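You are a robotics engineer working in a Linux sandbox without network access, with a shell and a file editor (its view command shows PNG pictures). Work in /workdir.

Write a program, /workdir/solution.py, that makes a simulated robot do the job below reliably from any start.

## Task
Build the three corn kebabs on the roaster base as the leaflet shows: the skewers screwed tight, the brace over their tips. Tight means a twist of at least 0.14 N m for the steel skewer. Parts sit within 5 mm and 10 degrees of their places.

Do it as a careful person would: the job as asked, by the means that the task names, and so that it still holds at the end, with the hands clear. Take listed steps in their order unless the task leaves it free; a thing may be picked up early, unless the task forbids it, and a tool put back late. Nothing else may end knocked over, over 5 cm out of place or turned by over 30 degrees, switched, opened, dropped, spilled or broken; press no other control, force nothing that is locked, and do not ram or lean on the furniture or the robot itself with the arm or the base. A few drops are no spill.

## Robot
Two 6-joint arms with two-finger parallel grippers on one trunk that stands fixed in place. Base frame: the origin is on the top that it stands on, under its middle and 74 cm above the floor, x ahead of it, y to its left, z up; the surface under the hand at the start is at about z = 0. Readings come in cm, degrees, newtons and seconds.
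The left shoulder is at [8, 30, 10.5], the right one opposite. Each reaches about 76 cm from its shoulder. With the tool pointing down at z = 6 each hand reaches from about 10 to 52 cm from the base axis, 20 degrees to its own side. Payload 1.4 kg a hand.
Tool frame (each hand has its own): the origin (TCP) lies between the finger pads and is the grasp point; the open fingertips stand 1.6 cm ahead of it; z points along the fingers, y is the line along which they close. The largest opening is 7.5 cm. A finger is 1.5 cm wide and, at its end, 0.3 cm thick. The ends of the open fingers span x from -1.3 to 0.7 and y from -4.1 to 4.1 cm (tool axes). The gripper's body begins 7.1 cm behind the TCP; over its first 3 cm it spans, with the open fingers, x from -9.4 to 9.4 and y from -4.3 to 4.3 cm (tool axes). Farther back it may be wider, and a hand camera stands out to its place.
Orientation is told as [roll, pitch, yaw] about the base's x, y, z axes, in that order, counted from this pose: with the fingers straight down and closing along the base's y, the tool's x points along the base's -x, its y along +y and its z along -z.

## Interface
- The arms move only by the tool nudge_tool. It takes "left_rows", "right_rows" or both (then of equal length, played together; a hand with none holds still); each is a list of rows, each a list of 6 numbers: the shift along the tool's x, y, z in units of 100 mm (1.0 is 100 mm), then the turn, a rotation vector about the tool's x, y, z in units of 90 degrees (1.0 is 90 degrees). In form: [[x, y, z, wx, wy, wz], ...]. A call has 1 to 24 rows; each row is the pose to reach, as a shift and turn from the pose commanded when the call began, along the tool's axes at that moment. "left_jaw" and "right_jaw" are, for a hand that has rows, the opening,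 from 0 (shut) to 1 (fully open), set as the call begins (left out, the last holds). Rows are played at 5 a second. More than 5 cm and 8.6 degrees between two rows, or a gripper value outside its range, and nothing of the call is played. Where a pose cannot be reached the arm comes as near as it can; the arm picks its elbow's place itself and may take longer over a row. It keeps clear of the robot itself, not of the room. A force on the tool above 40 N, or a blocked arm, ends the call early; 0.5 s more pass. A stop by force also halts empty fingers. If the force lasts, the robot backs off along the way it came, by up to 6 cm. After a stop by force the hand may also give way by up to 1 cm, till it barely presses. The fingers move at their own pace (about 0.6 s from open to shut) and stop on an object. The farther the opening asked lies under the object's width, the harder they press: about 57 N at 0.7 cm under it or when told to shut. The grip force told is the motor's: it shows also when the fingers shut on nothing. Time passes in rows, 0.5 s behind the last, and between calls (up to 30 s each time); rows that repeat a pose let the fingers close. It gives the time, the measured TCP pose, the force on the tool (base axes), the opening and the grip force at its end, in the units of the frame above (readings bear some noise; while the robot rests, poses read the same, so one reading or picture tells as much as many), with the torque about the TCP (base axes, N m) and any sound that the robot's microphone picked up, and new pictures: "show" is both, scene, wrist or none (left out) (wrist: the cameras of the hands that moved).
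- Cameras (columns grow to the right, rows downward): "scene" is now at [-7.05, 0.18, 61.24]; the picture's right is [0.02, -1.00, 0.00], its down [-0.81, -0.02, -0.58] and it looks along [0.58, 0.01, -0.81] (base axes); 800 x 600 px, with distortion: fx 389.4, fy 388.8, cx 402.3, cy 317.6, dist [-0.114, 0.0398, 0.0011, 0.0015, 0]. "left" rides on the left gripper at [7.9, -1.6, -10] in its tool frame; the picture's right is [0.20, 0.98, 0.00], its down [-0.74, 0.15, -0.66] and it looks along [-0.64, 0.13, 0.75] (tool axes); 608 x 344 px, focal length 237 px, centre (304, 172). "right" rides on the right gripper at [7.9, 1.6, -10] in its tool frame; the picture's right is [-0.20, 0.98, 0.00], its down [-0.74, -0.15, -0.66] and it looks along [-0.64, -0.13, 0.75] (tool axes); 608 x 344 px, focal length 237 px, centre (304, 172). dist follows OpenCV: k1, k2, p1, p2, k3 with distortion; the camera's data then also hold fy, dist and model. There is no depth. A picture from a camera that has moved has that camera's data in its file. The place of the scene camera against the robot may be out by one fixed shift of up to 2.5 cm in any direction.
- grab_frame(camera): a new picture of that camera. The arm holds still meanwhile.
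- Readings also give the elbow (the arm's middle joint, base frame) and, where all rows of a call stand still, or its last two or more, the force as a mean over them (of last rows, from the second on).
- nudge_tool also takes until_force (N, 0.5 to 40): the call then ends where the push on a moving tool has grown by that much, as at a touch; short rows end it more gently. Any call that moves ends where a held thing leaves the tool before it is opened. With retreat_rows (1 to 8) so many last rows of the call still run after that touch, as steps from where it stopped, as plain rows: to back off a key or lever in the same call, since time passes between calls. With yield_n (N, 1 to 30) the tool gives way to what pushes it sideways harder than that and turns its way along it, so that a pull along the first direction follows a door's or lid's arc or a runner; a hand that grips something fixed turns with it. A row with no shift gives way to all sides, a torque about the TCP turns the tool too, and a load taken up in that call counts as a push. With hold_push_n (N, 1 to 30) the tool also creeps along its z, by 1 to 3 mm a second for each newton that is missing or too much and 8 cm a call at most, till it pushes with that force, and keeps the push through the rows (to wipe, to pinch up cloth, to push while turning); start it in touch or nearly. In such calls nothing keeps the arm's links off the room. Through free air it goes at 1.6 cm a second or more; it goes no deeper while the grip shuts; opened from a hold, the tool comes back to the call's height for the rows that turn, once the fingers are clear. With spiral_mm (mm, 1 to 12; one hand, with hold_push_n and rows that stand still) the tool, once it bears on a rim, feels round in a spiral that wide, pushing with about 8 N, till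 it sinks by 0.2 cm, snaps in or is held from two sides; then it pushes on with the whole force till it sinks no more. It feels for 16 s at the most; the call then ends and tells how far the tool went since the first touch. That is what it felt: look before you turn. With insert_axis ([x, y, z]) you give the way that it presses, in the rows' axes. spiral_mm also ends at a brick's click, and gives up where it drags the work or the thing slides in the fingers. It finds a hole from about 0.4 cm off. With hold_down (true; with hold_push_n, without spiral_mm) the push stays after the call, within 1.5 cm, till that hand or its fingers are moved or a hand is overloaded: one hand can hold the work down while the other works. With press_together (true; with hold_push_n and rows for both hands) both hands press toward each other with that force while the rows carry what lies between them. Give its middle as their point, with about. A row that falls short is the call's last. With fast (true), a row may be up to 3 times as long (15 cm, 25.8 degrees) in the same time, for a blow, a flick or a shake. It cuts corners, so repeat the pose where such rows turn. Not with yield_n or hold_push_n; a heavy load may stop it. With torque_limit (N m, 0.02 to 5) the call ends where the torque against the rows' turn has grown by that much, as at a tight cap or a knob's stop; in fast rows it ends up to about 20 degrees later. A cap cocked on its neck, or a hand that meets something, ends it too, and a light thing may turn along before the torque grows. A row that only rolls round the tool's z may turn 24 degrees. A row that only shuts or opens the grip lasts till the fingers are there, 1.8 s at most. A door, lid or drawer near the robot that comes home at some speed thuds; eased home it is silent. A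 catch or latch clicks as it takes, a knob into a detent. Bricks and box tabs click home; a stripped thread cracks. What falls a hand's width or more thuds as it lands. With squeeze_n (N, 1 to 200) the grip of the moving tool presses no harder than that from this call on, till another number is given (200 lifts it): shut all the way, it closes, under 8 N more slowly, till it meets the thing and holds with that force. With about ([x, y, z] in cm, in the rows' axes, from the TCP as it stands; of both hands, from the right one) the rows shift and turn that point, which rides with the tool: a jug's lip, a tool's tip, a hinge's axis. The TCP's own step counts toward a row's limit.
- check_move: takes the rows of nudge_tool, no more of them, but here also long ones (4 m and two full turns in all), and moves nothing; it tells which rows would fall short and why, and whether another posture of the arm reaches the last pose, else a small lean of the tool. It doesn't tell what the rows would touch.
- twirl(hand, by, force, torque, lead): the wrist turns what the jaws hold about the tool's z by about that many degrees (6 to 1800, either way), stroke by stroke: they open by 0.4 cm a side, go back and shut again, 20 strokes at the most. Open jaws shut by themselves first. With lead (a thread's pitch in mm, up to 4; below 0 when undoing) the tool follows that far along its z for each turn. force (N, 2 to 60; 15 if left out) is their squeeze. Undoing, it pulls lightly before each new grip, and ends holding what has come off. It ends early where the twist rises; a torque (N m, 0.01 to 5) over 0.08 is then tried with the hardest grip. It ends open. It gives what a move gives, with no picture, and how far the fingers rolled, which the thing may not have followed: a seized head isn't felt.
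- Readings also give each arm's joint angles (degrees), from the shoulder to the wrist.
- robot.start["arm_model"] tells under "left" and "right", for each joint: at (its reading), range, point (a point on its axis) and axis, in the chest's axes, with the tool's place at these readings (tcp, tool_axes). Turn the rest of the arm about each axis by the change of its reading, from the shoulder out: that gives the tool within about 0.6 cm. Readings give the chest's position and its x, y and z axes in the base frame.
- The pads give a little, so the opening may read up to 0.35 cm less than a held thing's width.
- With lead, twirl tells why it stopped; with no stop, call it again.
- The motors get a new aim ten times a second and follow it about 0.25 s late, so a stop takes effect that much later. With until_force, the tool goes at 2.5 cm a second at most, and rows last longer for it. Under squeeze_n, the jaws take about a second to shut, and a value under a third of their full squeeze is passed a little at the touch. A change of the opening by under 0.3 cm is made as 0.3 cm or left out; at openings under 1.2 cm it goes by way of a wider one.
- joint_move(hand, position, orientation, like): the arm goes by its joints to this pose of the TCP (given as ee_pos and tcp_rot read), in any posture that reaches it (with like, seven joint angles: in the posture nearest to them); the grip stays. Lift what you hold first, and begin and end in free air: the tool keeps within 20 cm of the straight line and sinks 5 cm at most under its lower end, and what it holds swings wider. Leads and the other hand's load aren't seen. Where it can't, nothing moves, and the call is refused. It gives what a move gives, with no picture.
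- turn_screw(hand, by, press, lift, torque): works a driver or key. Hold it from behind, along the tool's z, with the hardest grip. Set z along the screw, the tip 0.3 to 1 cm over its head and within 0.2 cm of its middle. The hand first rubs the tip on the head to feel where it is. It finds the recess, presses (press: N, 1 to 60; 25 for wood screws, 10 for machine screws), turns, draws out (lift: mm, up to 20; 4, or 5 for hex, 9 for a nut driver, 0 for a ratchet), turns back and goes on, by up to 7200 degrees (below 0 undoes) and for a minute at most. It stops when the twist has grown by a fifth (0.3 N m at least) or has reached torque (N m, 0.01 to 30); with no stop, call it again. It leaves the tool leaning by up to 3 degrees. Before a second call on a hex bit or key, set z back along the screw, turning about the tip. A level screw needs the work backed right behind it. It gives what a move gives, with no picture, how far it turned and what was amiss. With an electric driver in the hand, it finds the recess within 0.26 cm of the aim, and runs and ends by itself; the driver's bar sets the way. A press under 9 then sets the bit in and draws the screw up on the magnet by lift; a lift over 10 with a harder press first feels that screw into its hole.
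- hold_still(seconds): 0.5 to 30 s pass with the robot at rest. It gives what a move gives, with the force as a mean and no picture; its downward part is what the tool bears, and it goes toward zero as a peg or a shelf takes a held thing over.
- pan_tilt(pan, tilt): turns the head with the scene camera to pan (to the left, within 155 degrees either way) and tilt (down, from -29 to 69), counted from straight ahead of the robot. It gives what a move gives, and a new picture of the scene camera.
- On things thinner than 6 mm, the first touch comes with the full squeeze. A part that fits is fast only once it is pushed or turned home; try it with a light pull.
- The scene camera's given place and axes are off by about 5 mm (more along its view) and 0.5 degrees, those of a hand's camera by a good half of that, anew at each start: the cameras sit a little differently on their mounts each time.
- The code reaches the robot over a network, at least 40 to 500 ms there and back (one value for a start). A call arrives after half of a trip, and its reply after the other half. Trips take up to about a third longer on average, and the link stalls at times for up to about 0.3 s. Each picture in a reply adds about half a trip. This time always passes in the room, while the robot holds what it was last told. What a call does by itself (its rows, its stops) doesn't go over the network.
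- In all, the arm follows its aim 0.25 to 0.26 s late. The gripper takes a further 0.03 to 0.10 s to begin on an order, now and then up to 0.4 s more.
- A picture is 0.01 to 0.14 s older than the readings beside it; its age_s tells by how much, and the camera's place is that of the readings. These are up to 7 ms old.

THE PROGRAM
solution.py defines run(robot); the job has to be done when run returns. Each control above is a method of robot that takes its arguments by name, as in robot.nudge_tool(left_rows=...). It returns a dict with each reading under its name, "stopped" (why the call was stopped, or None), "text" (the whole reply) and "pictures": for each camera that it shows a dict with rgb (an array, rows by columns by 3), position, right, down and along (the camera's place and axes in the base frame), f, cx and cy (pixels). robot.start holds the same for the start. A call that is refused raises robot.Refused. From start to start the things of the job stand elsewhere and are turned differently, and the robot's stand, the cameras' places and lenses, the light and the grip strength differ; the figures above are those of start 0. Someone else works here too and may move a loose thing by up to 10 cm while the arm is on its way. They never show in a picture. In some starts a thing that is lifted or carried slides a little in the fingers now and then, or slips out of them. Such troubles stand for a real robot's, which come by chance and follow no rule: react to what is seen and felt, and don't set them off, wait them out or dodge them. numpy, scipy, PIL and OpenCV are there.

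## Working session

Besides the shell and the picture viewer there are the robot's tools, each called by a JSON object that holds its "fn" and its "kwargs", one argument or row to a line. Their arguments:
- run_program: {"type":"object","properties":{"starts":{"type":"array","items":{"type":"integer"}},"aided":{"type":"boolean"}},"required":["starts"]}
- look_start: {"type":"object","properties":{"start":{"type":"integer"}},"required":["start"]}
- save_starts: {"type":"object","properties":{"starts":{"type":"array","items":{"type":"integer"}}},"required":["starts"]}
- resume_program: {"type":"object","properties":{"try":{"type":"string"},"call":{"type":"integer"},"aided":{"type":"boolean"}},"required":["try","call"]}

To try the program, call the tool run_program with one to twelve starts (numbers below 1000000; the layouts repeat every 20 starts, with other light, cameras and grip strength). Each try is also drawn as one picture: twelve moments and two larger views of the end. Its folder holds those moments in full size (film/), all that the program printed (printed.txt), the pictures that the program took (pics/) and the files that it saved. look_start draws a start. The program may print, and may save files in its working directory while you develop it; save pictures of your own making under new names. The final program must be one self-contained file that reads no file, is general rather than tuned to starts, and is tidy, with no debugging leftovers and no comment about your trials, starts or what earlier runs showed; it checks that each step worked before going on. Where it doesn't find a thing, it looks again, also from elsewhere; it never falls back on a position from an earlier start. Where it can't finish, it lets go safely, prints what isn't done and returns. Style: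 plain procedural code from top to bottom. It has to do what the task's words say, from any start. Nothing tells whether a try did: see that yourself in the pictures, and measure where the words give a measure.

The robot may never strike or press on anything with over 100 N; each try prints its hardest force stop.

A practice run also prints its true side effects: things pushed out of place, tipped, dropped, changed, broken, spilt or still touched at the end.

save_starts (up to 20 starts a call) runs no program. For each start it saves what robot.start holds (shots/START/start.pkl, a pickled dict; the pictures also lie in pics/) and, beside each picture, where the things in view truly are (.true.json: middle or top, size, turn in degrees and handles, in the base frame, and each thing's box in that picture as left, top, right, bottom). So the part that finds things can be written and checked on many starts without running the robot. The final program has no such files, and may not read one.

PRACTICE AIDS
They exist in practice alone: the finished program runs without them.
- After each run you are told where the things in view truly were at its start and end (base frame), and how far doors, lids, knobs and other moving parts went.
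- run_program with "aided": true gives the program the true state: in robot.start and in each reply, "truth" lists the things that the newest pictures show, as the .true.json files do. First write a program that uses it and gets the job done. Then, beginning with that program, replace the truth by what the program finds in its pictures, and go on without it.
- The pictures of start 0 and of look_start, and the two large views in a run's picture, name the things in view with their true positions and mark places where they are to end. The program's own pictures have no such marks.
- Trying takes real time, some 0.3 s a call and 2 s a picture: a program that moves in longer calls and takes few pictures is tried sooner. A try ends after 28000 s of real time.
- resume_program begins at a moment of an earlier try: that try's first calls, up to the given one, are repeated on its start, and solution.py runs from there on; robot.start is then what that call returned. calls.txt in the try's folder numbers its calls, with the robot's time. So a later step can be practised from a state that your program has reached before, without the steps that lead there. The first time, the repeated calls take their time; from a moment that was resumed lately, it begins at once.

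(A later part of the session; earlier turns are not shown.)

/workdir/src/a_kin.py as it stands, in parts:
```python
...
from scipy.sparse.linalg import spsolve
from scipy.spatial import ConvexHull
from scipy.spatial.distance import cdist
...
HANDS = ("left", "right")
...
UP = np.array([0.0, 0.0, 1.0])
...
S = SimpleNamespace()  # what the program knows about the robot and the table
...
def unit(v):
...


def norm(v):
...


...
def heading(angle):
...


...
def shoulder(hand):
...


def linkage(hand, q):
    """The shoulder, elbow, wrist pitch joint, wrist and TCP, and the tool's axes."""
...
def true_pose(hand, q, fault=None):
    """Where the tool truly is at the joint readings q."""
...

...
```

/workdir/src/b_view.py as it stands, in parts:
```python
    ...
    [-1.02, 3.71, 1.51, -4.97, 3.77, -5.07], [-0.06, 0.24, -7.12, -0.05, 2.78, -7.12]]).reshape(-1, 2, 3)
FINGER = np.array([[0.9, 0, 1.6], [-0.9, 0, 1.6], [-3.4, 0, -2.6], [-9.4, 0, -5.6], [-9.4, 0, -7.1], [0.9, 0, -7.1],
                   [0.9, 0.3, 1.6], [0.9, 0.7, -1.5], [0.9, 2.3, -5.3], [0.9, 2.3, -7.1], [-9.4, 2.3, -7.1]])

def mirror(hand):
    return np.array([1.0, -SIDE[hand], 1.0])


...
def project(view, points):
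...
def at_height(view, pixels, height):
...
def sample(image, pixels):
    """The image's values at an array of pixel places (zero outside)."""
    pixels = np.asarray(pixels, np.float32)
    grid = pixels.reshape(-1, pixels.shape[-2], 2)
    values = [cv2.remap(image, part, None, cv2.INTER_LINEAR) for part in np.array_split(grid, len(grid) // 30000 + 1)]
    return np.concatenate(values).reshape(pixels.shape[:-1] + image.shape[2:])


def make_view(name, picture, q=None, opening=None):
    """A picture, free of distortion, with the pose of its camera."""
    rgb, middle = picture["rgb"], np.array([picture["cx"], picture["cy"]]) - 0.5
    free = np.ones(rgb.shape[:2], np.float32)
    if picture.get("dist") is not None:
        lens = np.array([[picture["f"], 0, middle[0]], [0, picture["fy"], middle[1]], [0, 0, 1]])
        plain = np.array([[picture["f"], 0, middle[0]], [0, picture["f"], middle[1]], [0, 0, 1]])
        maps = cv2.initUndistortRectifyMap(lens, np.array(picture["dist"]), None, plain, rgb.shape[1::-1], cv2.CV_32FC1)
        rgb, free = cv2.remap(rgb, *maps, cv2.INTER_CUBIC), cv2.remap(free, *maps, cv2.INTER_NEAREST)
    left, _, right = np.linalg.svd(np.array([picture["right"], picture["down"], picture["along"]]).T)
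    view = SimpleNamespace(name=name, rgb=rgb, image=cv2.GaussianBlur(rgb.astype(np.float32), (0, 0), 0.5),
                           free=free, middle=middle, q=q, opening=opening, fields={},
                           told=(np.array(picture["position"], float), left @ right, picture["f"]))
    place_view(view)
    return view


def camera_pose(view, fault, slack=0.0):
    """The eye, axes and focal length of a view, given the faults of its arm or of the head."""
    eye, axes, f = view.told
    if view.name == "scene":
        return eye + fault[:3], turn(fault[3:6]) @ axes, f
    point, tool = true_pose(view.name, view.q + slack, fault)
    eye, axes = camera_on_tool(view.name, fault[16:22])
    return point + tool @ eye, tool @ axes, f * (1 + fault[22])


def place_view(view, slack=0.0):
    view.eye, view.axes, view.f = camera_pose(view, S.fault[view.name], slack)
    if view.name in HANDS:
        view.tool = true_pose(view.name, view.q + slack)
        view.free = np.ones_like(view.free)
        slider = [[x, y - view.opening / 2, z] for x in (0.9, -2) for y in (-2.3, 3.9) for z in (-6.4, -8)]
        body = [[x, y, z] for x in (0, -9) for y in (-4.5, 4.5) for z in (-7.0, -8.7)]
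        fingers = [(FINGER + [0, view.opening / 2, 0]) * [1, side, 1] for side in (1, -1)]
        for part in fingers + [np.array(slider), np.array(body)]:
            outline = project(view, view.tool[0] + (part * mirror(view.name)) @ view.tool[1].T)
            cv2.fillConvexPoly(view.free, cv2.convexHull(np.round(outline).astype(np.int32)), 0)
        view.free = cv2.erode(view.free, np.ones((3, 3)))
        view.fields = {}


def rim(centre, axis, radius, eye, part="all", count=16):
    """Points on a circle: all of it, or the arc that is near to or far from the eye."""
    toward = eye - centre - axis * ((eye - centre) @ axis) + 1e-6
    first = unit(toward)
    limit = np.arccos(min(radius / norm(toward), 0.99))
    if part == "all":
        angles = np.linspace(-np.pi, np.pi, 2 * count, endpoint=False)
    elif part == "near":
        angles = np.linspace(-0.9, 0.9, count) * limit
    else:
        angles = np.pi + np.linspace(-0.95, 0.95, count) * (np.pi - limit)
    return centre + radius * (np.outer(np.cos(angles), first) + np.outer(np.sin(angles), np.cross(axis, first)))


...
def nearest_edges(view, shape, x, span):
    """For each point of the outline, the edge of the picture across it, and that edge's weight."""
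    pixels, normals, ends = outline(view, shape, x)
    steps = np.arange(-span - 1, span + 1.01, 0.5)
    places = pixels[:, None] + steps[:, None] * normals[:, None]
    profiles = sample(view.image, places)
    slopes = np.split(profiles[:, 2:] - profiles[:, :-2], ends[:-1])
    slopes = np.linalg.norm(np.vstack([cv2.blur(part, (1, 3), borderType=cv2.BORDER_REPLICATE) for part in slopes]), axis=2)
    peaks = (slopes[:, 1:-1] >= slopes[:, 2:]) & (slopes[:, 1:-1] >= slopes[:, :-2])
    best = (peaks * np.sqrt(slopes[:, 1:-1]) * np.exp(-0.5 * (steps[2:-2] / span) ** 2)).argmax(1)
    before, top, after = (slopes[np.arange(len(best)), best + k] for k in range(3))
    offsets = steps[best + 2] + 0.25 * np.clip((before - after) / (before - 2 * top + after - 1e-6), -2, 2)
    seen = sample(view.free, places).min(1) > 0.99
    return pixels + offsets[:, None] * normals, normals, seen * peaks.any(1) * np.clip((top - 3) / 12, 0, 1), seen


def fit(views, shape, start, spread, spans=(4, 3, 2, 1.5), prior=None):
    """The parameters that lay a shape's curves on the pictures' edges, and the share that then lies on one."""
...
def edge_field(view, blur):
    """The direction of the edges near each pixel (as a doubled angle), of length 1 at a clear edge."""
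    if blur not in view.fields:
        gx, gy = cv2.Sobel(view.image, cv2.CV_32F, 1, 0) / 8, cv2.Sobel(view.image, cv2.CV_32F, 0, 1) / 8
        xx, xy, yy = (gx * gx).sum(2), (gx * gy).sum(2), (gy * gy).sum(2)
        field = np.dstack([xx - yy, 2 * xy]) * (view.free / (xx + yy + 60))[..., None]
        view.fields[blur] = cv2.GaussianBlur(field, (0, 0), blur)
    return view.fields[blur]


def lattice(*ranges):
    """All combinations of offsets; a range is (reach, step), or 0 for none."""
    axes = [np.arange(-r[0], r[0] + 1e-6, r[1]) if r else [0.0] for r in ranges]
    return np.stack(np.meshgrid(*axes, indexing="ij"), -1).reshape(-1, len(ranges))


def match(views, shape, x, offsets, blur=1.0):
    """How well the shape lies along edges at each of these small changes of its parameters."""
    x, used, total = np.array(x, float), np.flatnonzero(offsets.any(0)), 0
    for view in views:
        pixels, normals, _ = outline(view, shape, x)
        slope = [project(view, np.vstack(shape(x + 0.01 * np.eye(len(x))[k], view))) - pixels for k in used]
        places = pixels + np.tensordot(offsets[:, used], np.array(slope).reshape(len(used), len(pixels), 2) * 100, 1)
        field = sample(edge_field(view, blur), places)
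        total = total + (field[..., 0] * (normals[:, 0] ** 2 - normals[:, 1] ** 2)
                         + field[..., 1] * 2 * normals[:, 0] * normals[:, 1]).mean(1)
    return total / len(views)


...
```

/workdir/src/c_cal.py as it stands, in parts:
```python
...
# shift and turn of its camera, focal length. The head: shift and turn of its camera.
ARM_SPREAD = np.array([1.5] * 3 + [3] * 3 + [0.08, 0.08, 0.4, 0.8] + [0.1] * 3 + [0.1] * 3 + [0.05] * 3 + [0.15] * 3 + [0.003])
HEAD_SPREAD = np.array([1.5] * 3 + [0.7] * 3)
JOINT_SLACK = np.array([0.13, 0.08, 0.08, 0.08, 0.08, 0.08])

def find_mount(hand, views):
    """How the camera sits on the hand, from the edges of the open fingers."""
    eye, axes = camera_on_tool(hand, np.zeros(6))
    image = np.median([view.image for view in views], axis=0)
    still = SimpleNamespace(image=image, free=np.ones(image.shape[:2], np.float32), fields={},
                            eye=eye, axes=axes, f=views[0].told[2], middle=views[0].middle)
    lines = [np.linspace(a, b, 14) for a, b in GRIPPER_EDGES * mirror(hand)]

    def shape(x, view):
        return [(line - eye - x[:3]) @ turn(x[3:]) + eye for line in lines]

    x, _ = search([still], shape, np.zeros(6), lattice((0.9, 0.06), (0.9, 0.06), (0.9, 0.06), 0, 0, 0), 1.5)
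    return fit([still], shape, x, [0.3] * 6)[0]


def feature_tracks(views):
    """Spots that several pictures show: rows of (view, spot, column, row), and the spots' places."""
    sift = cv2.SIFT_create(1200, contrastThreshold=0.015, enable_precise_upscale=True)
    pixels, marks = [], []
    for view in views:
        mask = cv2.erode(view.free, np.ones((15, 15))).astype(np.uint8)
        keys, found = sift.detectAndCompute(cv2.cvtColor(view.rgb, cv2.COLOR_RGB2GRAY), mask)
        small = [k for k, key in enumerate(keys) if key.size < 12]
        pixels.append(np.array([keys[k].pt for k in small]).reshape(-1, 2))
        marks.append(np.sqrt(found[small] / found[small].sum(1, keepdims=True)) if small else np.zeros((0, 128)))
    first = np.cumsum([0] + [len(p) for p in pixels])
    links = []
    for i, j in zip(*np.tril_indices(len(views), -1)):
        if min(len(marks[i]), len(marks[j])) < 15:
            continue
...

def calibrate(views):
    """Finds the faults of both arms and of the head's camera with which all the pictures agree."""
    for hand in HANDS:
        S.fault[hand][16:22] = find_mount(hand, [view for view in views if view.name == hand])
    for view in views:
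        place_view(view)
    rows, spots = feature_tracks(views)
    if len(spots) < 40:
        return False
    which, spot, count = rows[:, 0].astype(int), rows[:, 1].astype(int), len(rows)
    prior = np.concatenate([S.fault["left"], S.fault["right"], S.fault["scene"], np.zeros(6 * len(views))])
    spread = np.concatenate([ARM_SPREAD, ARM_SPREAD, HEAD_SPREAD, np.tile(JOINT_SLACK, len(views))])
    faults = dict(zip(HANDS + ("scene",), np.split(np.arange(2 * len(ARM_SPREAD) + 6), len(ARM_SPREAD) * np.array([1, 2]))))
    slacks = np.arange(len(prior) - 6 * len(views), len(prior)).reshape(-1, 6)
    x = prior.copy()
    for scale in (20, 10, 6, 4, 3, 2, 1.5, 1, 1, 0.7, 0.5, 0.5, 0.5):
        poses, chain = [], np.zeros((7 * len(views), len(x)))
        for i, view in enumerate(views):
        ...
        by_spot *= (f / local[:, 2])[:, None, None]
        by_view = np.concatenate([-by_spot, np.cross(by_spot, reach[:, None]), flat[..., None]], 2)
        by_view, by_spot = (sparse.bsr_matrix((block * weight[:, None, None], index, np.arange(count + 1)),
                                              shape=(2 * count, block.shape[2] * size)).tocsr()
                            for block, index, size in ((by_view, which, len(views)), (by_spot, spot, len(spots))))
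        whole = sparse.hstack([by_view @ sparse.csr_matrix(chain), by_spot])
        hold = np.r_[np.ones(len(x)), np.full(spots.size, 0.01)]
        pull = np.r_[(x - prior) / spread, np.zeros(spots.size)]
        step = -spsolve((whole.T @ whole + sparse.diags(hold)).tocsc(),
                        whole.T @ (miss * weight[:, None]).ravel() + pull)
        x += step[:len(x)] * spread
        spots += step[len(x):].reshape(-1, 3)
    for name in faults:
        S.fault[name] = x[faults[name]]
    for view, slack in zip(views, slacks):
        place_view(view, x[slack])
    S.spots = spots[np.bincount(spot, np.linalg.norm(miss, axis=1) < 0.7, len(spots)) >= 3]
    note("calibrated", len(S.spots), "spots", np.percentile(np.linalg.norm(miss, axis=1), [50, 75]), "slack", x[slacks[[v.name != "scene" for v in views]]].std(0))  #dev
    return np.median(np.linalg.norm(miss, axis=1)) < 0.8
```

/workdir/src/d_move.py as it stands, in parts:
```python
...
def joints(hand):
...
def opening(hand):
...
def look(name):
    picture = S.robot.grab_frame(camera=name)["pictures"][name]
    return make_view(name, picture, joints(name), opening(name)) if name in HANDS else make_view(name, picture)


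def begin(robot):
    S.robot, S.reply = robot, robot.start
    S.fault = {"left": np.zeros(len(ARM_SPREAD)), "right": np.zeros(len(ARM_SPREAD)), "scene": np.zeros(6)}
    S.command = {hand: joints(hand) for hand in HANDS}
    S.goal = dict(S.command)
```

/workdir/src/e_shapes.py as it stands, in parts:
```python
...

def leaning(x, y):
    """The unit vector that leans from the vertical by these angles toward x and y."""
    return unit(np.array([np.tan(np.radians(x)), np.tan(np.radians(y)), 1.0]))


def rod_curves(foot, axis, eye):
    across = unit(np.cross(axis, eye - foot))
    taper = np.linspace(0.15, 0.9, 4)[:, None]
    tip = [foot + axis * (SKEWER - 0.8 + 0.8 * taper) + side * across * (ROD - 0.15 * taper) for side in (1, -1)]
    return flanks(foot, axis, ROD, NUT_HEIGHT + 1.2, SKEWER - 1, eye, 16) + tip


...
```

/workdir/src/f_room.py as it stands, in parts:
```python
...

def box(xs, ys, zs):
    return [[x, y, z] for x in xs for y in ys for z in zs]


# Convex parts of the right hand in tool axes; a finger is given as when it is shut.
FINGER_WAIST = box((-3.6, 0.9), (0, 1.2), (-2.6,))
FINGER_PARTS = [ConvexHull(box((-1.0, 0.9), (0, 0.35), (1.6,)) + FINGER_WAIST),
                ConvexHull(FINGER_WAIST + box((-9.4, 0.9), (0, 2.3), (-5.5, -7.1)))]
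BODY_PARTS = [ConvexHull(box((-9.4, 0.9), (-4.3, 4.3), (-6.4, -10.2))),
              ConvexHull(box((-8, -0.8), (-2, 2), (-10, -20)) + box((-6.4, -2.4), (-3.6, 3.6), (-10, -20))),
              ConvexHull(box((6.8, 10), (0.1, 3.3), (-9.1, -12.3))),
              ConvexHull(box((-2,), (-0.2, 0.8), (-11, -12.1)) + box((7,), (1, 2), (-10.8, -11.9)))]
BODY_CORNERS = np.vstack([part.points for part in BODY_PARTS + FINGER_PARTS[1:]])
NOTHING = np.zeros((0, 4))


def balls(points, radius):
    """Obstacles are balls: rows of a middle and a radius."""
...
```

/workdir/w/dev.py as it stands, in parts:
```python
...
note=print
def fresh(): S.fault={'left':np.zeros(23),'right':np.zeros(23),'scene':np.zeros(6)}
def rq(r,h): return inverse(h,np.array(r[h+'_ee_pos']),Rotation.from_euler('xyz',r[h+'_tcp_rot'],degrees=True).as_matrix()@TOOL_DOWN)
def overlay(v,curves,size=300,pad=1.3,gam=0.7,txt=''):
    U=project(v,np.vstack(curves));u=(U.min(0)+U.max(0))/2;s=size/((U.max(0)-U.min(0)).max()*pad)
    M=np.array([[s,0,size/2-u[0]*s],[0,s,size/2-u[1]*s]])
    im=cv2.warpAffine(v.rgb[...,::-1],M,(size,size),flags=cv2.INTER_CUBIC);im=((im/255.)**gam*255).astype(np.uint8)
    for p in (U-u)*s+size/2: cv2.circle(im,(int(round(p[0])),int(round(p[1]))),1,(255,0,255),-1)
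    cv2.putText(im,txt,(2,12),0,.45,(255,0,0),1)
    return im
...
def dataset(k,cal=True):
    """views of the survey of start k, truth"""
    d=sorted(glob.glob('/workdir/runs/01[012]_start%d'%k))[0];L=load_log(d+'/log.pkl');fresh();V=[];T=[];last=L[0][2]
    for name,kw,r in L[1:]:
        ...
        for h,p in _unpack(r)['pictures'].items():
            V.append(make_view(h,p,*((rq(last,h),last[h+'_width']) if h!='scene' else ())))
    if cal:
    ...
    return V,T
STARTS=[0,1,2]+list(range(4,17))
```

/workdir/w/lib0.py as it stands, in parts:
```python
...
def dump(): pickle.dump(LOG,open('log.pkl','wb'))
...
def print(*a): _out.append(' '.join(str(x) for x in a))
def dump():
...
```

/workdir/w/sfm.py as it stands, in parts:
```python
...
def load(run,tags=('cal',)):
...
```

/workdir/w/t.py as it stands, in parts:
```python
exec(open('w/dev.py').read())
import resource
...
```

View /workdir/w/o.png

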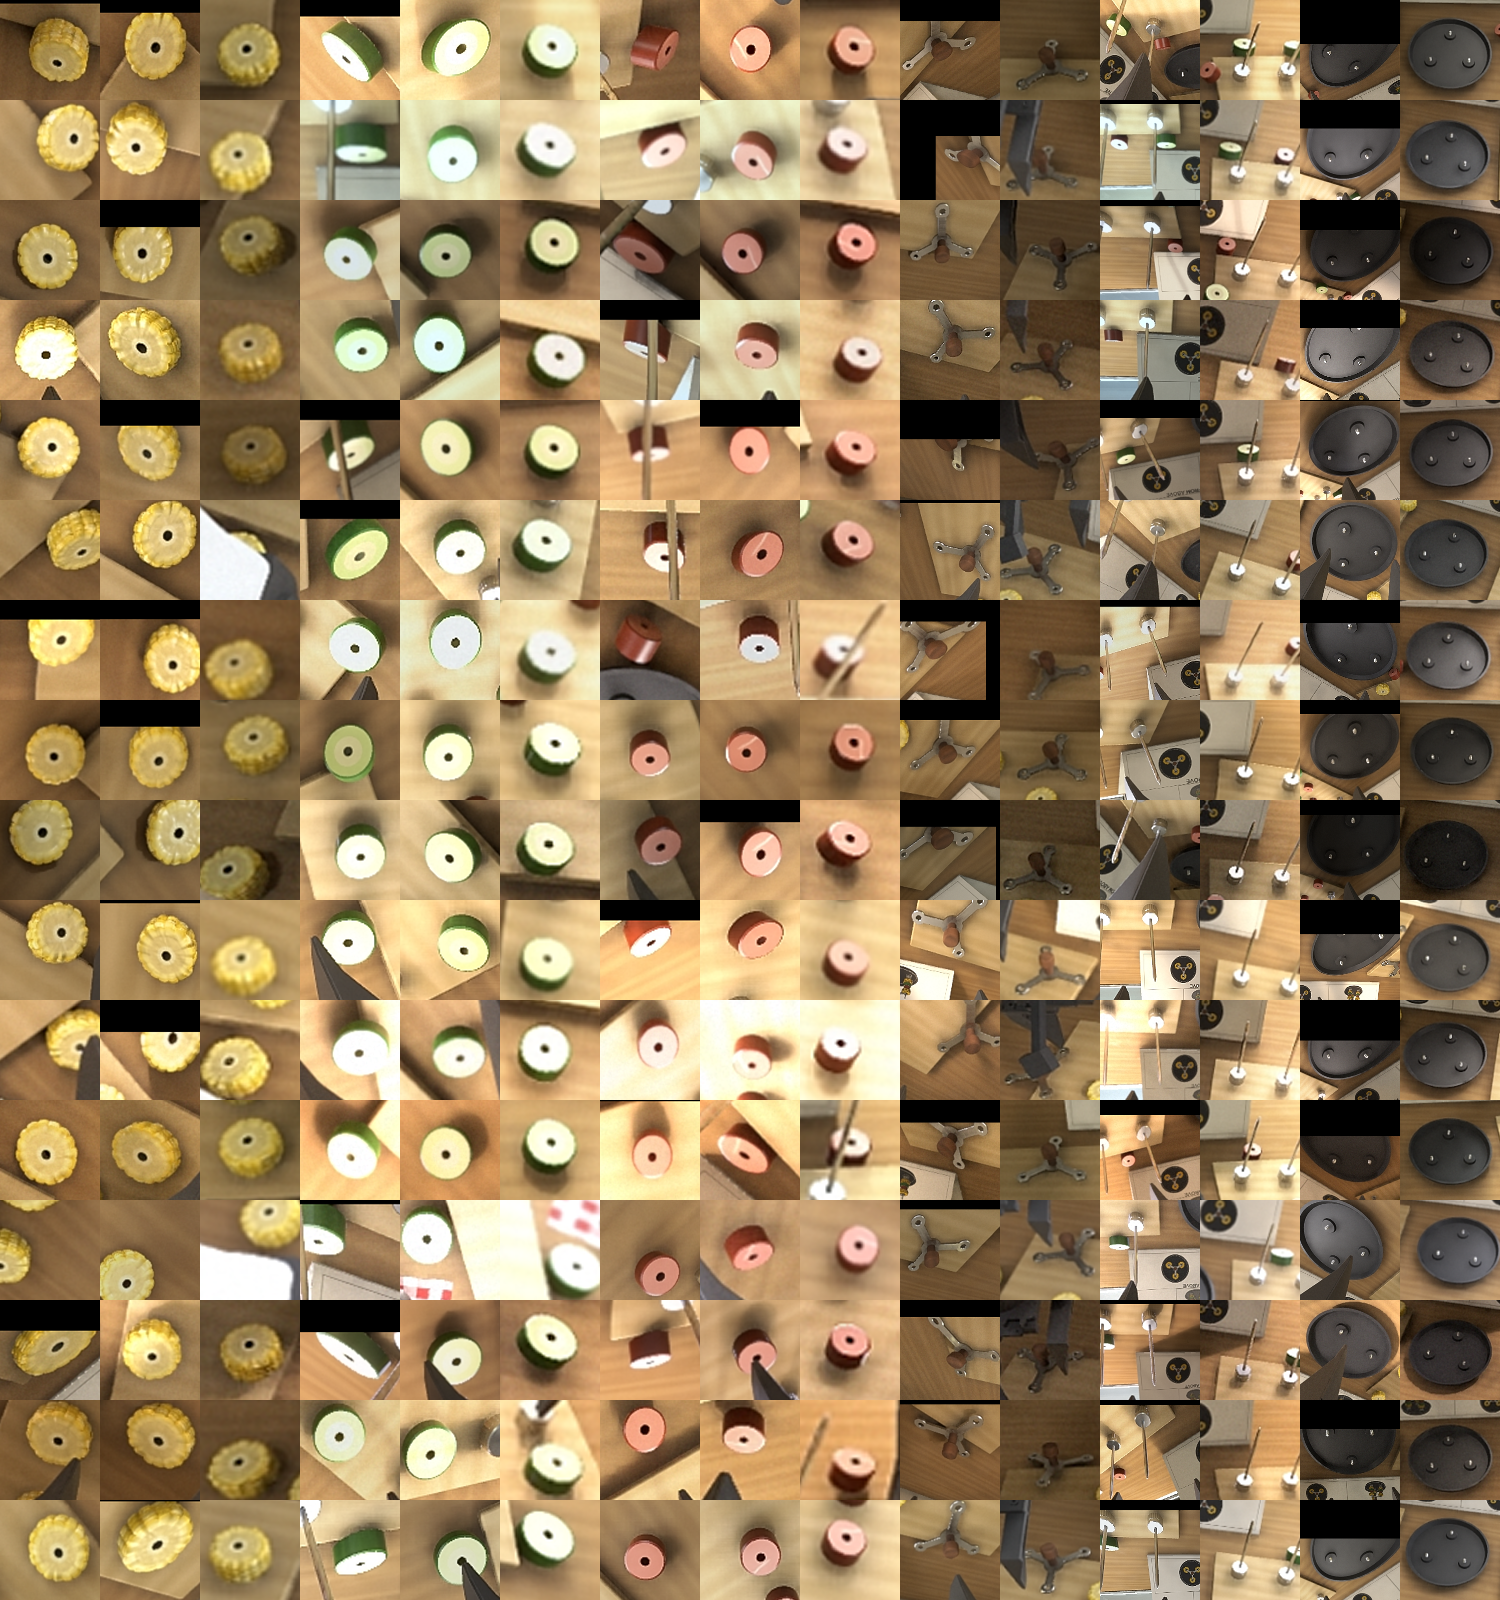

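```bash
cd /workdir; python3 - <<'E'
import re
s=open('src/b_view.py').read()
a=s.index('FINGER = np.array');b=s.index('def mirror')
s=s[:a]+'''

def box(xs, ys, zs):
    return [[x, y, z] for x in xs for y in ys for z in zs]


# The convex parts of that hand; a finger is given as when it is shut.
FINGER_WAIST = box((-3.6, 0.9), (0, 1.15), (-2.6,))
FINGER_PARTS = [ConvexHull(box((-1.0, 0.9), (0, 0.3), (1.6,)) + FINGER_WAIST),
                ConvexHull(FINGER_WAIST + box((-9.4, 0.9), (0, 2.3), (-5.5, -7.1)))]
BODY_PARTS = [ConvexHull(box((-9.4, 0.9), (-4.3, 4.3), (-6.4, -10.2))),
              ConvexHull(box((-8, -0.8), (-2, 2), (-10, -20)) + box((-6.4, -2.4), (-3.6, 3.6), (-10, -20))),
              ConvexHull(box((6.8, 10), (0.1, 3.3), (-9.1, -12.3))),
              ConvexHull(box((-2,), (-0.2, 0.8), (-11, -12.1)) + box((7,), (1, 2), (-10.8, -11.9)))]


'''+s[b:]
s=s.replace('''    return np.concatenate(values).reshape(pixels.shape[:-1] + image.shape[2:])''','''    return np.concatenate(values).reshape(pixels.shape[:-1] + image.shape[2:]).astype(np.float32)''')
a=s.index('def make_view');b=s.index('def camera_pose')
s=s[:a]+'''def make_view(name, picture, arms):
    """A picture, free of distortion, with the pose of its camera. arms: each hand's joints and opening."""
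    rgb, middle = picture["rgb"], np.array([picture["cx"], picture["cy"]]) - 0.5
    frame = np.ones(rgb.shape[:2], np.uint8)
    if picture.get("dist") is not None:
        lens = np.array([[picture["f"], 0, middle[0]], [0, picture["fy"], middle[1]], [0, 0, 1]])
        plain = np.array([[picture["f"], 0, middle[0]], [0, picture["f"], middle[1]], [0, 0, 1]])
        maps = cv2.initUndistortRectifyMap(lens, np.array(picture["dist"]), None, plain, rgb.shape[1::-1], cv2.CV_32FC1)
        rgb, frame = cv2.remap(rgb, *maps, cv2.INTER_CUBIC), cv2.remap(frame, *maps, cv2.INTER_NEAREST)
    left, _, right = np.linalg.svd(np.array([picture["right"], picture["down"], picture["along"]]).T)
    view = SimpleNamespace(name=name, image=cv2.GaussianBlur(rgb, (0, 0), 0.5), frame=frame, middle=middle, arms=arms,
                           told=(np.array(picture["position"], float), left @ right, picture["f"]))
    place_view(view)
    return view


'''+s[b:]
s=s.replace('true_pose(view.name, view.q + slack, fault)','true_pose(view.name, view.arms[view.name][0] + slack, fault)')
a=s.index('def place_view');b=s.index('def rim(')
s=s[:a]+'''def hide(view, points):
    """Marks the part of a picture that these points span as covered."""
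    cv2.fillConvexPoly(view.free, cv2.convexHull(np.round(project(view, points)).astype(np.int32)), 0)
    view.fields = {}


def place_view(view, slack=0.0):
    """Works out the camera's pose, and which part of its picture the robot does not cover."""
    view.eye, view.axes, view.f = camera_pose(view, S.fault[view.name], slack)
    view.free = view.frame.copy()
    for hand in HANDS if view.name == "scene" else [view.name]:
        q, width = view.arms[hand]
        view.tool = true_pose(hand, q + slack)
        parts = [(part.points + [0, width / 2, 0]) * [1, side, 1] for part in FINGER_PARTS for side in (1, -1)]
        for part in parts + [part.points for part in BODY_PARTS[:4 if view.name == "scene" else 1]]:
            hide(view, view.tool[0] + (part * mirror(hand)) @ view.tool[1].T)
        if view.name == "scene":
            knots = np.vstack([shoulder(hand) * [1, 1, 0], linkage(hand, q)[0][:4]])
            girth = unit(lattice((1, 1), (1, 1), (1, 1)))
            for ends, radius in zip(zip(knots, knots[1:]), (4.5, 4.2, 3.6, 3.6)):
                hide(view, np.vstack([end + radius * girth for end in ends]))
    view.free = cv2.erode(view.free, np.ones((3, 3)))


def shows(view, points):
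    """Whether the points lie in the part of the picture that is not covered."""
    points = np.reshape(points, (-1, 3))
    return (sample(view.free, project(view, points)) > 0.5) & ((points - view.eye) @ view.axes[:, 2] > 3)


def nearest_views(views, point, count=8):
    return sorted([view for view in views if shows(view, point)[0]], key=lambda v: norm(v.eye - point) / v.f)[:count]


'''+s[b:]
s=s.replace('''view.fields[blur] = cv2.GaussianBlur(field, (0, 0), blur)''','''view.fields[blur] = (cv2.GaussianBlur(field, (0, 0), blur) * 1000).astype(np.int16)''')
s=s.replace('of length 1 at a clear edge','of length 1000 at a clear edge')
a=s.index('def lattice')
s=s[:a]+'''def along_edges(view, pixels, directions, blur):
    """From 1 where an edge runs in the given direction to -1 where one runs across it."""
    field, (u, v) = sample(edge_field(view, blur), pixels) / 1000, np.moveaxis(unit(directions), -1, 0)
    return field[..., 0] * (v * v - u * u) - field[..., 1] * 2 * u * v


'''+s[a:]
s=s.replace('''        field = sample(edge_field(view, blur), places)
        total = total + (field[..., 0] * (normals[:, 0] ** 2 - normals[:, 1] ** 2)
                         + field[..., 1] * 2 * normals[:, 0] * normals[:, 1]).mean(1)
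''','''        total = total + along_edges(view, places, normals[:, ::-1] * [1, -1], blur).mean(1)
''')
open('src/b_view.py','w').write(s)
s=open('src/f_room.py').read()
a=s.index('def box');b=s.index('BODY_CORNERS')
s=s[:a]+s[b:]
open('src/f_room.py','w').write(s)
s=open('src/c_cal.py').read()
s=s.replace("image = np.median([view.image for view in views], axis=0)","image = np.median([view.image for view in views], axis=0).astype(np.uint8)")
s=s.replace("np.ones(image.shape[:2], np.float32)","np.ones(image.shape[:2], np.uint8)").replace("view.rgb","view.image").replace(".astype(np.uint8)\n        keys","\n        keys")
s=s.replace('JOINT_SLACK =','USUAL_FAULT = np.r_[np.zeros(6), 0.04, 0.01, 0.3, 0.65, np.zeros(13)]\nJOINT_SLACK =').replace("[0.08, 0.08, 0.4, 0.8]","[0.04, 0.04, 0.2, 0.3]")
open('src/c_cal.py','w').write(s)
s=open('src/d_move.py').read()
s=s.replace('''    return make_view(name, picture, joints(name), opening(name)) if name in HANDS else make_view(name, picture)''','''    return make_view(name, picture, {hand: (joints(hand), opening(hand)) for hand in HANDS})''')
s=s.replace('np.zeros(len(ARM_SPREAD))','USUAL_FAULT.copy()')
open('src/d_move.py','w').write(s)
s=open('w/dev.py').read()
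s=s.replace("*((rq(last,h),last[h+'_width']) if h!='scene' else ())","{g:(rq(last,g),last[g+'_width']) for g in HANDS}").replace('v.rgb','v.image').replace("np.zeros(23)","USUAL_FAULT.copy()")
s+='''
def crop(v,p,r,size=100):
    u=project(v,p);s=size/(2*r*v.f/((p-v.eye)@v.axes[:,2]))
    return cv2.warpAffine(v.image[...,::-1],np.array([[s,0,size/2-u[0]*s],[0,s,size/2-u[1]*s]]),(size,size),flags=cv2.INTER_CUBIC)
'''
open('w/dev.py','w').write(s)
s=open('src/e_shapes.py').read()
a=s.index('def leaning');b=s.index('def rod_curves')
s=s[:a]+'''def leaning(x, y):
    """The unit vector that leans from the vertical by these angles toward x and y."""
    angle = np.hypot(x, y) / 180
    return np.array([*np.radians([x, y]) * np.sinc(angle), np.cos(np.pi * angle)])


def lean_of(axis):
    return unit(axis[:2]) * np.degrees(np.arccos(np.clip(axis[2], -1, 1)))


'''+s[b:]
open('src/e_shapes.py','w').write(s)
E
cat > src/h_find.py <<'E'

# ---------------------------------------------------------------- finding the parts

def on_table(points):
    return (points[..., 0] > 5) & (points[..., 0] < 65) & (abs(points[..., 1]) < 72)


def dark_dots(view):
    """The pixels of dark dots as big as a round's hole, with bright all round them."""
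    if not hasattr(view, "dots"):
        bright = view.image.max(2).astype(np.float32)
        soft = cv2.GaussianBlur(bright, (0, 0), 1.0 if view.name == "scene" else 1.6)
        low = (soft == cv2.erode(soft, np.ones((5, 5)))) & (bright < 0.7 * cv2.dilate(bright, np.ones((13, 13))) - 5)
        pixels = np.argwhere(low & (view.free > 0))[:, ::-1].astype(float)
        places = at_height(view, pixels, 2.5)
        pixels, places = pixels[on_table(places)], places[on_table(places)]
        star = np.multiply.outer(np.linspace(0.35, 0.9, 6), [heading(a)[:2] for a in range(0, 360, 30)])
        scale = view.f / ((places - view.eye) @ view.axes[:, 2])
        view.dots = pixels
        if len(pixels):
            around = sample(bright, pixels[:, None, None] + scale[:, None, None, None] * star).max(1).min(1)
            view.dots = pixels[sample(bright, pixels) < 0.68 * around - 5]
    return view.dots


def hole_places(views):
    """Where dark dots of the pictures meet at the height of a round, best first."""
    heights = np.arange(1.2, 4.4, 0.1)
    views = [view for view in views if len(dark_dots(view))]
    if not views:
        return np.zeros((0, 3))
    points = np.vstack([np.stack([at_height(view, view.dots, z) for z in heights], 1) for view in views])
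    votes = -0.05 * abs(heights - 2.7)
    for view in views:
        gaps = KDTree(view.dots).query(project(view, points), distance_upper_bound=8)[0]
        votes = votes + np.exp(-0.5 * (gaps / 1.3) ** 2) * (0.5 if view.name == "scene" else 1)
    order = np.argsort(-votes.max(1))
    S.votes = votes.max(1)[order]  #dev
    return points[np.arange(len(points)), votes.argmax(1)][order]
E
sed -i 's/^from scipy.spatial import ConvexHull/from scipy.spatial import ConvexHull, KDTree/' src/a_kin.py
cat > w/t2.py <<'E'
exec(open('w/dev.py').read())
for k in STARTS:
    V,T=dataset(k);t0=time.process_time()
    P=hole_places(V);kept=[];vt=[]
    for p,s in zip(P,S.votes):
        if all(norm(p[:2]-q[:2])>2 for q in kept): kept.append(p);vt.append(s)
    kept=np.array(kept);out=[];E=[];used=set()
    for t in T:
        if t['name'].split()[0] in('corn','zucchini','sausage'):
            p=np.array(t['centre'])+[0,0,t['size'][2]/2];d=np.linalg.norm(kept-p,axis=1);j=d.argmin()
            out.append('%.0f'%vt[j] if d[j]<1.6 else 'MISS');used.add(j)
            if t['tilt']==0 and d[j]<1.6: E.append(kept[j]-p)
    print(k,len(P),len(kept),'%.1fs'%(time.process_time()-t0),*out,'| false',np.round([s for j,s in enumerate(vt) if j not in used][:4],1),'err',np.mean(E,0),np.std(E,0))
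E
python3 w/t2.py
```

```text
0 315 77 0.4s 7 7 8 5 9 5 8 7 4 5 8 6 | false [9.7 7.8 7.7 7.5] err [-0.34  0.03  0.2 ] [0.24 0.15 0.19]
1 193 44 0.3s 13 6 8 1 8 9 8 8 MISS 9 7 MISS | false [7.6 7.5 5.6 4.9] err [-0.58  0.59 -0.21] [0.53 0.22 0.15]
2 229 46 0.4s 4 8 6 8 5 5 14 8 7 11 6 7 | false [10.5  8.6  7.7  6.1] err [ 0.49 -0.03 -0.12] [0.11 0.1  0.13]
4 221 53 0.4s 7 7 12 4 10 6 6 9 MISS 4 8 5 | false [11.  10.3  6.2  5.9] err [-0.78 -0.36  0.38] [0.31 0.08 0.09]
5 199 39 0.3s 6 8 4 6 5 4 7 MISS 5 6 10 7 | false [5.5 5.3 5.  3.9] err [-0.02 -0.1  -0.3 ] [0.09 0.05 0.18]
6 274 67 0.3s MISS 7 4 6 7 7 8 6 MISS MISS MISS 3 | false [8.4 7.2 6.3 5.2] err [-0.26  0.51 -0.07] [0.67 0.27 0.1 ]
7 234 59 0.4s 12 6 MISS 5 8 5 MISS 6 8 MISS MISS MISS | false [9.7 8.  7.6 5.5] err [-1.    0.55  0.  ] [0.32 0.2  0.18]
8 208 40 0.3s 9 7 7 6 4 5 7 9 5 6 7 6 | false [6.2 5.7 5.6 5.5] err [ 0.51 -0.23 -0.22] [0.26 0.07 0.12]
9 247 49 0.4s MISS MISS MISS 7 11 6 7 9 7 MISS MISS MISS | false [11.6 11.   7.7  6.7] err [ 0.19  0.8  -0.27] [0.3  0.32 0.19]
10 222 50 0.3s 6 5 MISS 9 8 6 4 5 4 6 8 MISS | false [10.3  9.5  7.5  7.4] err [-1.22  0.03 -0.34] [0.17 0.18 0.09]
11 195 42 0.3s MISS 6 3 4 7 6 6 7 MISS MISS MISS MISS | false [7.1 6.6 5.2 4.1] err [-0.29  0.68 -0.13] [0.52 0.21 0.16]
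12 204 42 0.4s 5 6 7 7 4 5 7 11 7 8 6 4 | false [9.9 7.2 6.9 3.8] err [ 0.33  0.   -0.11] [0.05 0.08 0.16]
13 196 46 0.4s MISS MISS 8 MISS MISS MISS MISS 4 MISS MISS MISS MISS | false [10.2 10.   7.4  4.4] err [-0.13 -0.77 -0.15] [0.26 0.25 0.05]
14 233 54 0.4s 13 5 6 6 6 MISS 5 5 1 9 8 6 | false [9.7 8.6 6.6 5.7] err [ 0.47  0.17 -0.61] [0.28 0.14 0.31]
15 228 45 0.4s MISS MISS MISS MISS 1 MISS MISS MISS MISS MISS MISS MISS | false [7.7 7.5 6.4 5.5] err [ 0.47  0.96 -0.4 ] [0. 0. 0.]
16 227 52 0.4s 8 6 5 4 4 3 5 7 6 6 8 14 | false [12.2 10.4  5.3  4.4] err [-0.03  0.44 -0.03] [0.57 0.17 0.13]
```

```bash
cd /workdir; cat > w/t4.py <<'E'
# cache tracks incl. truth anchors
exec(open('w/dev.py').read())
for k in map(int,sys.argv[1:]):
    V,T=dataset(k)
    P=hole_places(V);vt=S.votes;A=[];R=[]
    for t in T:
        if t['name'].split()[0] in('corn','zucchini','sausage') and t['tilt']==0:
            p=np.array(t['centre'])+[0,0,t['size'][2]/2];j=np.flatnonzero(np.linalg.norm(P-p,axis=1)<3)
            if not len(j) or vt[j[0]]<3: continue
            rows=[]
            for i,v in enumerate(V):
                if len(v.dots):
                    d=np.linalg.norm(v.dots-project(v,P[j[0]]),axis=1)
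                    if d.min()<2.5:
                        h=at_height(v,v.dots[d.argmin()],P[j[0]][2]);x,q=fit([v],lambda x,v:[rim(x,UP,.32,v.eye)],h,[.3,.3,0],(2,1.5,1.5))
                        if q>.7: rows.append((i,len(A),*project(v,x)))
            if len(rows)>=3: A.append((p,P[j[0]]));R+=rows
    fresh()
    for h in HANDS: S.fault[h][16:22]=find_mount(h,[v for v in V if v.name==h])
    for v in V: place_view(v)
    rows,spots=feature_tracks(V)
    for v in V: del v.image,v.free,v.frame,v.fields
    pickle.dump((V,S.fault,rows,spots,np.array(A),np.array(R)),open('w/cal/tr%d.pkl'%k,'wb'));print(k,len(A),len(R))
E
export OMP_NUM_THREADS=1 OPENBLAS_NUM_THREADS=1; (python3 w/t4.py 0 1 2 4 5 6 7 8 > /tmp/a.txt 2>&1 & python3 w/t4.py 9 10 11 12 13 14 15 16 > /tmp/b.txt 2>&1; wait); cat /tmp/a.txt /tmp/b.txt | tr '\n' ';'
cat > w/ba.py <<'E'
exec(open('w/dev.py').read())
src=open('src/c_cal.py').read();src=src[src.index('def calibrate'):]
src=src[:src.index('    for hand in HANDS')].replace('(views)','(views,rows,spots,anchor)')+src[src.index('    which, spot'):]
src=src.replace("        step = -spsolve","        n=anchor.size\n        if n: hold[-n:]=1/0.05**2;pull[-n:]=(spots[-len(anchor):]-anchor).ravel()/0.05**2\n        step = -spsolve").replace("        place_view(view, x[slack])","        pass").replace("    return np.median","    return spots,np.median").replace(" < 0.8","").replace('note(','(')
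exec(src)
def solve(k,anchored):
    V,S.fault,rows,spots,A,R=pickle.load(open('w/cal/tr%d.pkl'%k,'rb'))
    R[:,1]+=len(spots)
    sp,res=calibrate(V,np.vstack([rows,R]),np.vstack([spots,A[:,0]]),A[:,0] if anchored else np.zeros((0,3)))
    return sp[-len(A):]-A[:,0],res
E
cat > w/t5.py <<'E'
exec(open('w/ba.py').read())
ARM_SPREAD[10:16]=.5;ARM_SPREAD[0]=.01;ARM_SPREAD[15]=1.5;ARM_SPREAD[16:19]=.15;ARM_SPREAD[19:22]=.3;ARM_SPREAD[22]=.01
for k in map(int,sys.argv[1:]):
    e,res=solve(k,1);print(k,round(res,2),e.std(0),'scene',S.fault['scene'])
    for n in HANDS: f=S.fault[n];print('   ',n[0],f[1:6],f[6:10],f[10:16],f[16:22],f[22:]*100)
E
(python3 w/t5.py 0 1 2 4 5 6 7 8 > /tmp/a.txt 2>&1 & python3 w/t5.py 9 10 11 12 13 14 15 16 > /tmp/b.txt 2>&1; wait); cat /tmp/a.txt /tmp/b.txt
```

```text
0 7 64;1 9 102;2 11 122;4 10 101;5 8 79;6 10 94;7 11 114;8 10 97;9 11 113;10 7 71;11 11 100;12 11 107;13 8 72;14 10 98;15 12 133;16 11 107;0 0.17 [0.01 0.02 0.02] scene [-0.06  0.93  1.18  0.33 -0.04  0.18]
    l [ 0.3  -0.29  1.28 -0.91  1.76] [0.06 0.01 0.34 0.64] [ 0.49  0.29 -0.32  0.11 -0.71  0.16] [ 0.13  0.07 -0.19  0.14  0.43 -0.01] [-0.13]
    r [ 0.04 -0.42 -0.15 -0.39 -2.24] [0.04 0.02 0.35 0.81] [-0.18 -0.06 -0.15  0.01 -0.33 -0.03] [ 0.21  0.11 -0.09  0.16 -0.16  0.  ] [0.18]
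1 0.19 [0.02 0.02 0.02] scene [-0.87  0.57 -0.17  0.33  0.27 -0.22]
    l [-0.04  0.33  2.46 -0.25 -2.8 ] [0.03 0.02 0.5  0.72] [ 1.17 -0.12 -0.33  0.34 -0.74  0.16] [-0.11 -0.09  0.14  0.02  0.15 -0.05] [0.03]
    r [ 0.21  0.14 -0.7  -2.39 -0.17] [0.05 0.01 0.29 0.59] [-0.19  0.16 -0.2   0.09 -1.02  0.78] [-0.37 -0.38  0.02 -0.01 -0.26  0.04] [-0.03]
2 0.18 [0.01 0.01 0.01] scene [ 1.94  0.2  -0.24 -0.07 -0.14 -0.01]
    l [-0.19 -0.37 -1.33  0.54 -3.38] [0.05 0.01 0.37 0.72] [-0.65 -0.22  0.02  0.08 -0.23 -0.19] [ 0.04  0.09  0.22 -0.15 -0.11  0.11] [0.]
    r [ 0.33 -0.57 -0.42 -0.05  1.28] [0.03 0.02 0.39 0.67] [-0.41  0.16 -0.29  0.04 -0.8  -0.14] [-0.04  0.03  0.08 -0.05 -0.03  0.01] [-0.07]
4 0.19 [0.01 0.02 0.01] scene [-0.9  -1.02 -0.03  0.65 -0.12  0.52]
    l [-0.63 -0.36  1.46  1.44  4.19] [0.04 0.01 0.36 0.72] [ 0.52  0.12 -0.24 -0.03  0.12 -0.37] [ 0.03  0.16 -0.13 -0.14 -0.11 -0.11] [0.15]
    r [-0.18  0.1   2.86  0.66  2.17] [0.03 0.02 0.4  0.78] [ 1.18  0.18 -0.44 -0.15 -0.5  -0.28] [-0.07 -0.16 -0.04 -0.04 -0.33  0.04] [-0.08]
5 0.19 [0.02 0.01 0.01] scene [ 1.69 -0.9   0.65  0.19  0.42  0.13]
    l [ 0.17  0.34 -1.13 -1.3  -0.36] [0.06 0.02 0.34 0.79] [-0.27  0.04  0.14  0.13 -0.88  0.49] [-0.32  0.14  0.31  0.07  0.01 -0.04] [0.08]
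    r [ 0.33 -0.16 -0.32  0.02 -0.34] [0.06 0.02 0.35 0.69] [-0.14 -0.04 -0.08  0.13 -0.81 -0.04] [-0.16  0.19 -0.27  0.25 -0.08 -0.08] [-0.]
6 0.16 [0.01 0.01 0.01] scene [-1.   -1.32  0.26  0.07  0.1  -0.  ]
    l [0.21 0.57 2.06 0.34 2.03] [0.04 0.02 0.49 0.74] [ 1.12 -0.02 -0.2   0.15 -0.99  0.08] [-0.07  0.28 -0.23 -0.01 -0.2  -0.05] [-0.02]
    r [-0.45 -0.09 -1.63 -0.89  0.27] [0.04 0.02 0.37 0.7 ] [-0.71  0.19 -0.15 -0.   -0.2   0.09] [-0.4   0.06  0.09 -0.07 -0.04 -0.03] [-0.29]
7 0.19 [0.01 0.02 0.01] scene [-1.08 -0.42  0.12  0.27 -0.06  0.08]
    l [ 0.78  0.33  3.43  0.25 -0.5 ] [0.05 0.01 0.44 0.79] [ 1.57  0.07 -0.34  0.3  -1.4  -0.22] [ 0.33 -0.07 -0.21  0.17  0.22 -0.01] [0.12]
    r [-0.04 -0.15  1.21  0.91 -1.27] [0.04 0.   0.33 0.69] [ 0.44 -0.19 -0.28  0.05 -0.55 -0.21] [ 0.29 -0.07 -0.35  0.06  0.45  0.03] [-0.01]
8 0.18 [0.02 0.01 0.01] scene [-1.77  0.93  0.1  -0.15  0.14  0.32]
    l [-0.1  -0.37 -1.87  0.58  1.58] [0.04 0.02 0.31 0.81] [-0.87 -0.01 -0.08  0.03 -0.41 -0.13] [-0.11 -0.1  -0.33 -0.09  0.11  0.03] [0.15]
    r [-0.16 -0.14 -0.42  0.32  0.98] [0.04 0.02 0.37 0.73] [-0.2   0.02 -0.08  0.07 -0.42 -0.11] [ 0.14 -0.09  0.5  -0.34  0.35  0.04] [-0.05]
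9 0.19 [0.01 0.02 0.01] scene [ 1.34  0.02 -0.18 -0.14  0.32  0.03]
    l [-0.18  0.51  3.73 -0.64 -1.43] [0.04 0.02 0.47 0.61] [ 1.75 -0.13 -0.28  0.3  -0.4   0.29] [-0.16  0.15  0.12 -0.22 -0.5   0.06] [-0.11]
    r [ 0.83 -0.18 -1.11 -1.9   1.5 ] [0.03 0.02 0.36 0.75] [-0.53  0.36 -0.12  0.04 -1.25  0.41] [ 0.26  0.02  0.1   0.11  0.13 -0.11] [0.01]
10 0.18 [0.03 0.01 0.01] scene [ 0.46 -2.11  1.04  0.31  0.49 -0.4 ]
    l [ 0.39  0.66  1.63 -1.5   1.36] [0.04 0.02 0.41 0.88] [ 1.04  0.29  0.05  0.33 -0.77  0.25] [-0.51  0.62  0.24 -0.19  0.06 -0.04] [-0.08]
    r [0.09 0.4  1.34 1.73 1.21] [0.04 0.02 0.42 0.77] [ 0.74 -0.17  0.01 -0.22 -0.54 -0.59] [ 0.45  0.39 -0.37 -0.11  0.2  -0.16] [0.07]
11 0.19 [0.   0.01 0.02] scene [-0.74 -1.43  0.58  0.38 -0.27 -0.35]
    l [ 0.64 -0.06  2.82 -1.2  -1.09] [0.03 0.02 0.4  0.79] [ 1.19 -0.07 -0.35  0.19 -1.19  0.53] [-0.14 -0.31  0.39 -0.1  -0.08  0.07] [0.01]
    r [ 0.44 -0.5  -1.03  0.21  1.52] [0.04 0.02 0.34 0.79] [-0.62 -0.02 -0.26 -0.06 -0.87  0.05] [-0.43  0.04  0.29 -0.03  0.08  0.  ] [-0.06]
12 0.19 [0.01 0.01 0.01] scene [-1.91  0.29 -0.04  0.36  0.02  0.11]
    l [ 0.33  0.16 -1.54 -0.58  2.17] [0.03 0.02 0.35 0.78] [-0.52  0.14 -0.12  0.09 -1.03  0.23] [-0.27  0.18  0.11 -0.2   0.21 -0.04] [0.11]
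    r [ 0.12 -0.55 -0.67  0.72 -1.89] [0.04 0.02 0.37 0.82] [-0.44 -0.23 -0.08  0.05 -0.41 -0.23] [-0.56 -0.04  0.38  0.09  0.24 -0.08] [0.07]
13 0.17 [0.01 0.02 0.02] scene [-0.82 -0.22  0.47  0.2   0.03 -0.71]
    l [ 0.22 -0.86 -5.63 -0.51  1.02] [0.02 0.01 0.29 0.69] [-2.61 -0.22  0.12  0.19 -0.14  0.46] [-0.65  0.08  0.78 -0.12  0.38 -0.02] [0.23]
    r [ 0.09  0.81  3.05  1.74 -2.14] [0.03 0.03 0.53 0.73] [ 1.58 -0.14 -0.23 -0.3  -0.73 -0.76] [ 0.12  0.05 -0.43  0.01 -0.11  0.06] [-0.11]
14 0.19 [0.01 0.01 0.02] scene [-1.47  0.14  0.17  0.08  0.45  0.38]
    l [ 0.99  0.24 -1.25  0.53  1.97] [0.05 0.02 0.43 0.81] [-0.36 -0.02  0.12  0.14 -1.47 -0.02] [ 0.07 -0.29  0.08  0.03 -0.45 -0.02] [-0.11]
    r [ 0.49 -0.13 -2.77 -0.81  0.68] [0.04 0.02 0.29 0.79] [-1.14  0.21 -0.14  0.2  -1.18 -0.  ] [-0.01 -0.1   0.17  0.09  0.08 -0.  ] [-0.02]
15 0.19 [0.   0.01 0.01] scene [ 0.17 -1.68  0.51  0.17  0.24  0.12]
    l [0.2  0.43 2.78 2.35 0.52] [0.02 0.02 0.49 0.64] [ 1.36 -0.1  -0.13  0.02 -0.69 -0.62] [ 0.22  0.22 -0.46  0.28 -0.2  -0.04] [0.01]
    r [ 0.36  0.43  2.87  3.65 -1.39] [0.04 0.02 0.43 0.73] [ 1.39 -0.29 -0.26 -0.09 -1.08 -1.48] [-0.16  0.33  0.21 -0.32  0.02  0.01] [0.01]
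16 0.16 [0.02 0.02 0.01] scene [ 1.98 -0.47  0.45 -0.15  0.39 -0.31]
    l [ 0.04 -0.    0.7  -0.23  0.81] [0.05 0.02 0.37 0.84] [ 0.29  0.1  -0.17  0.07 -0.71  0.03] [-0.41  0.18 -0.08  0.05  0.03 -0.01] [0.14]
    r [-0.01 -0.54 -2.15  0.17  1.48] [0.04 0.01 0.3  0.88] [-1.07 -0.14 -0.23  0.09 -0.48  0.03] [-0.24 -0.01  0.17 -0.14  0.12 -0.03] [-0.01]
```

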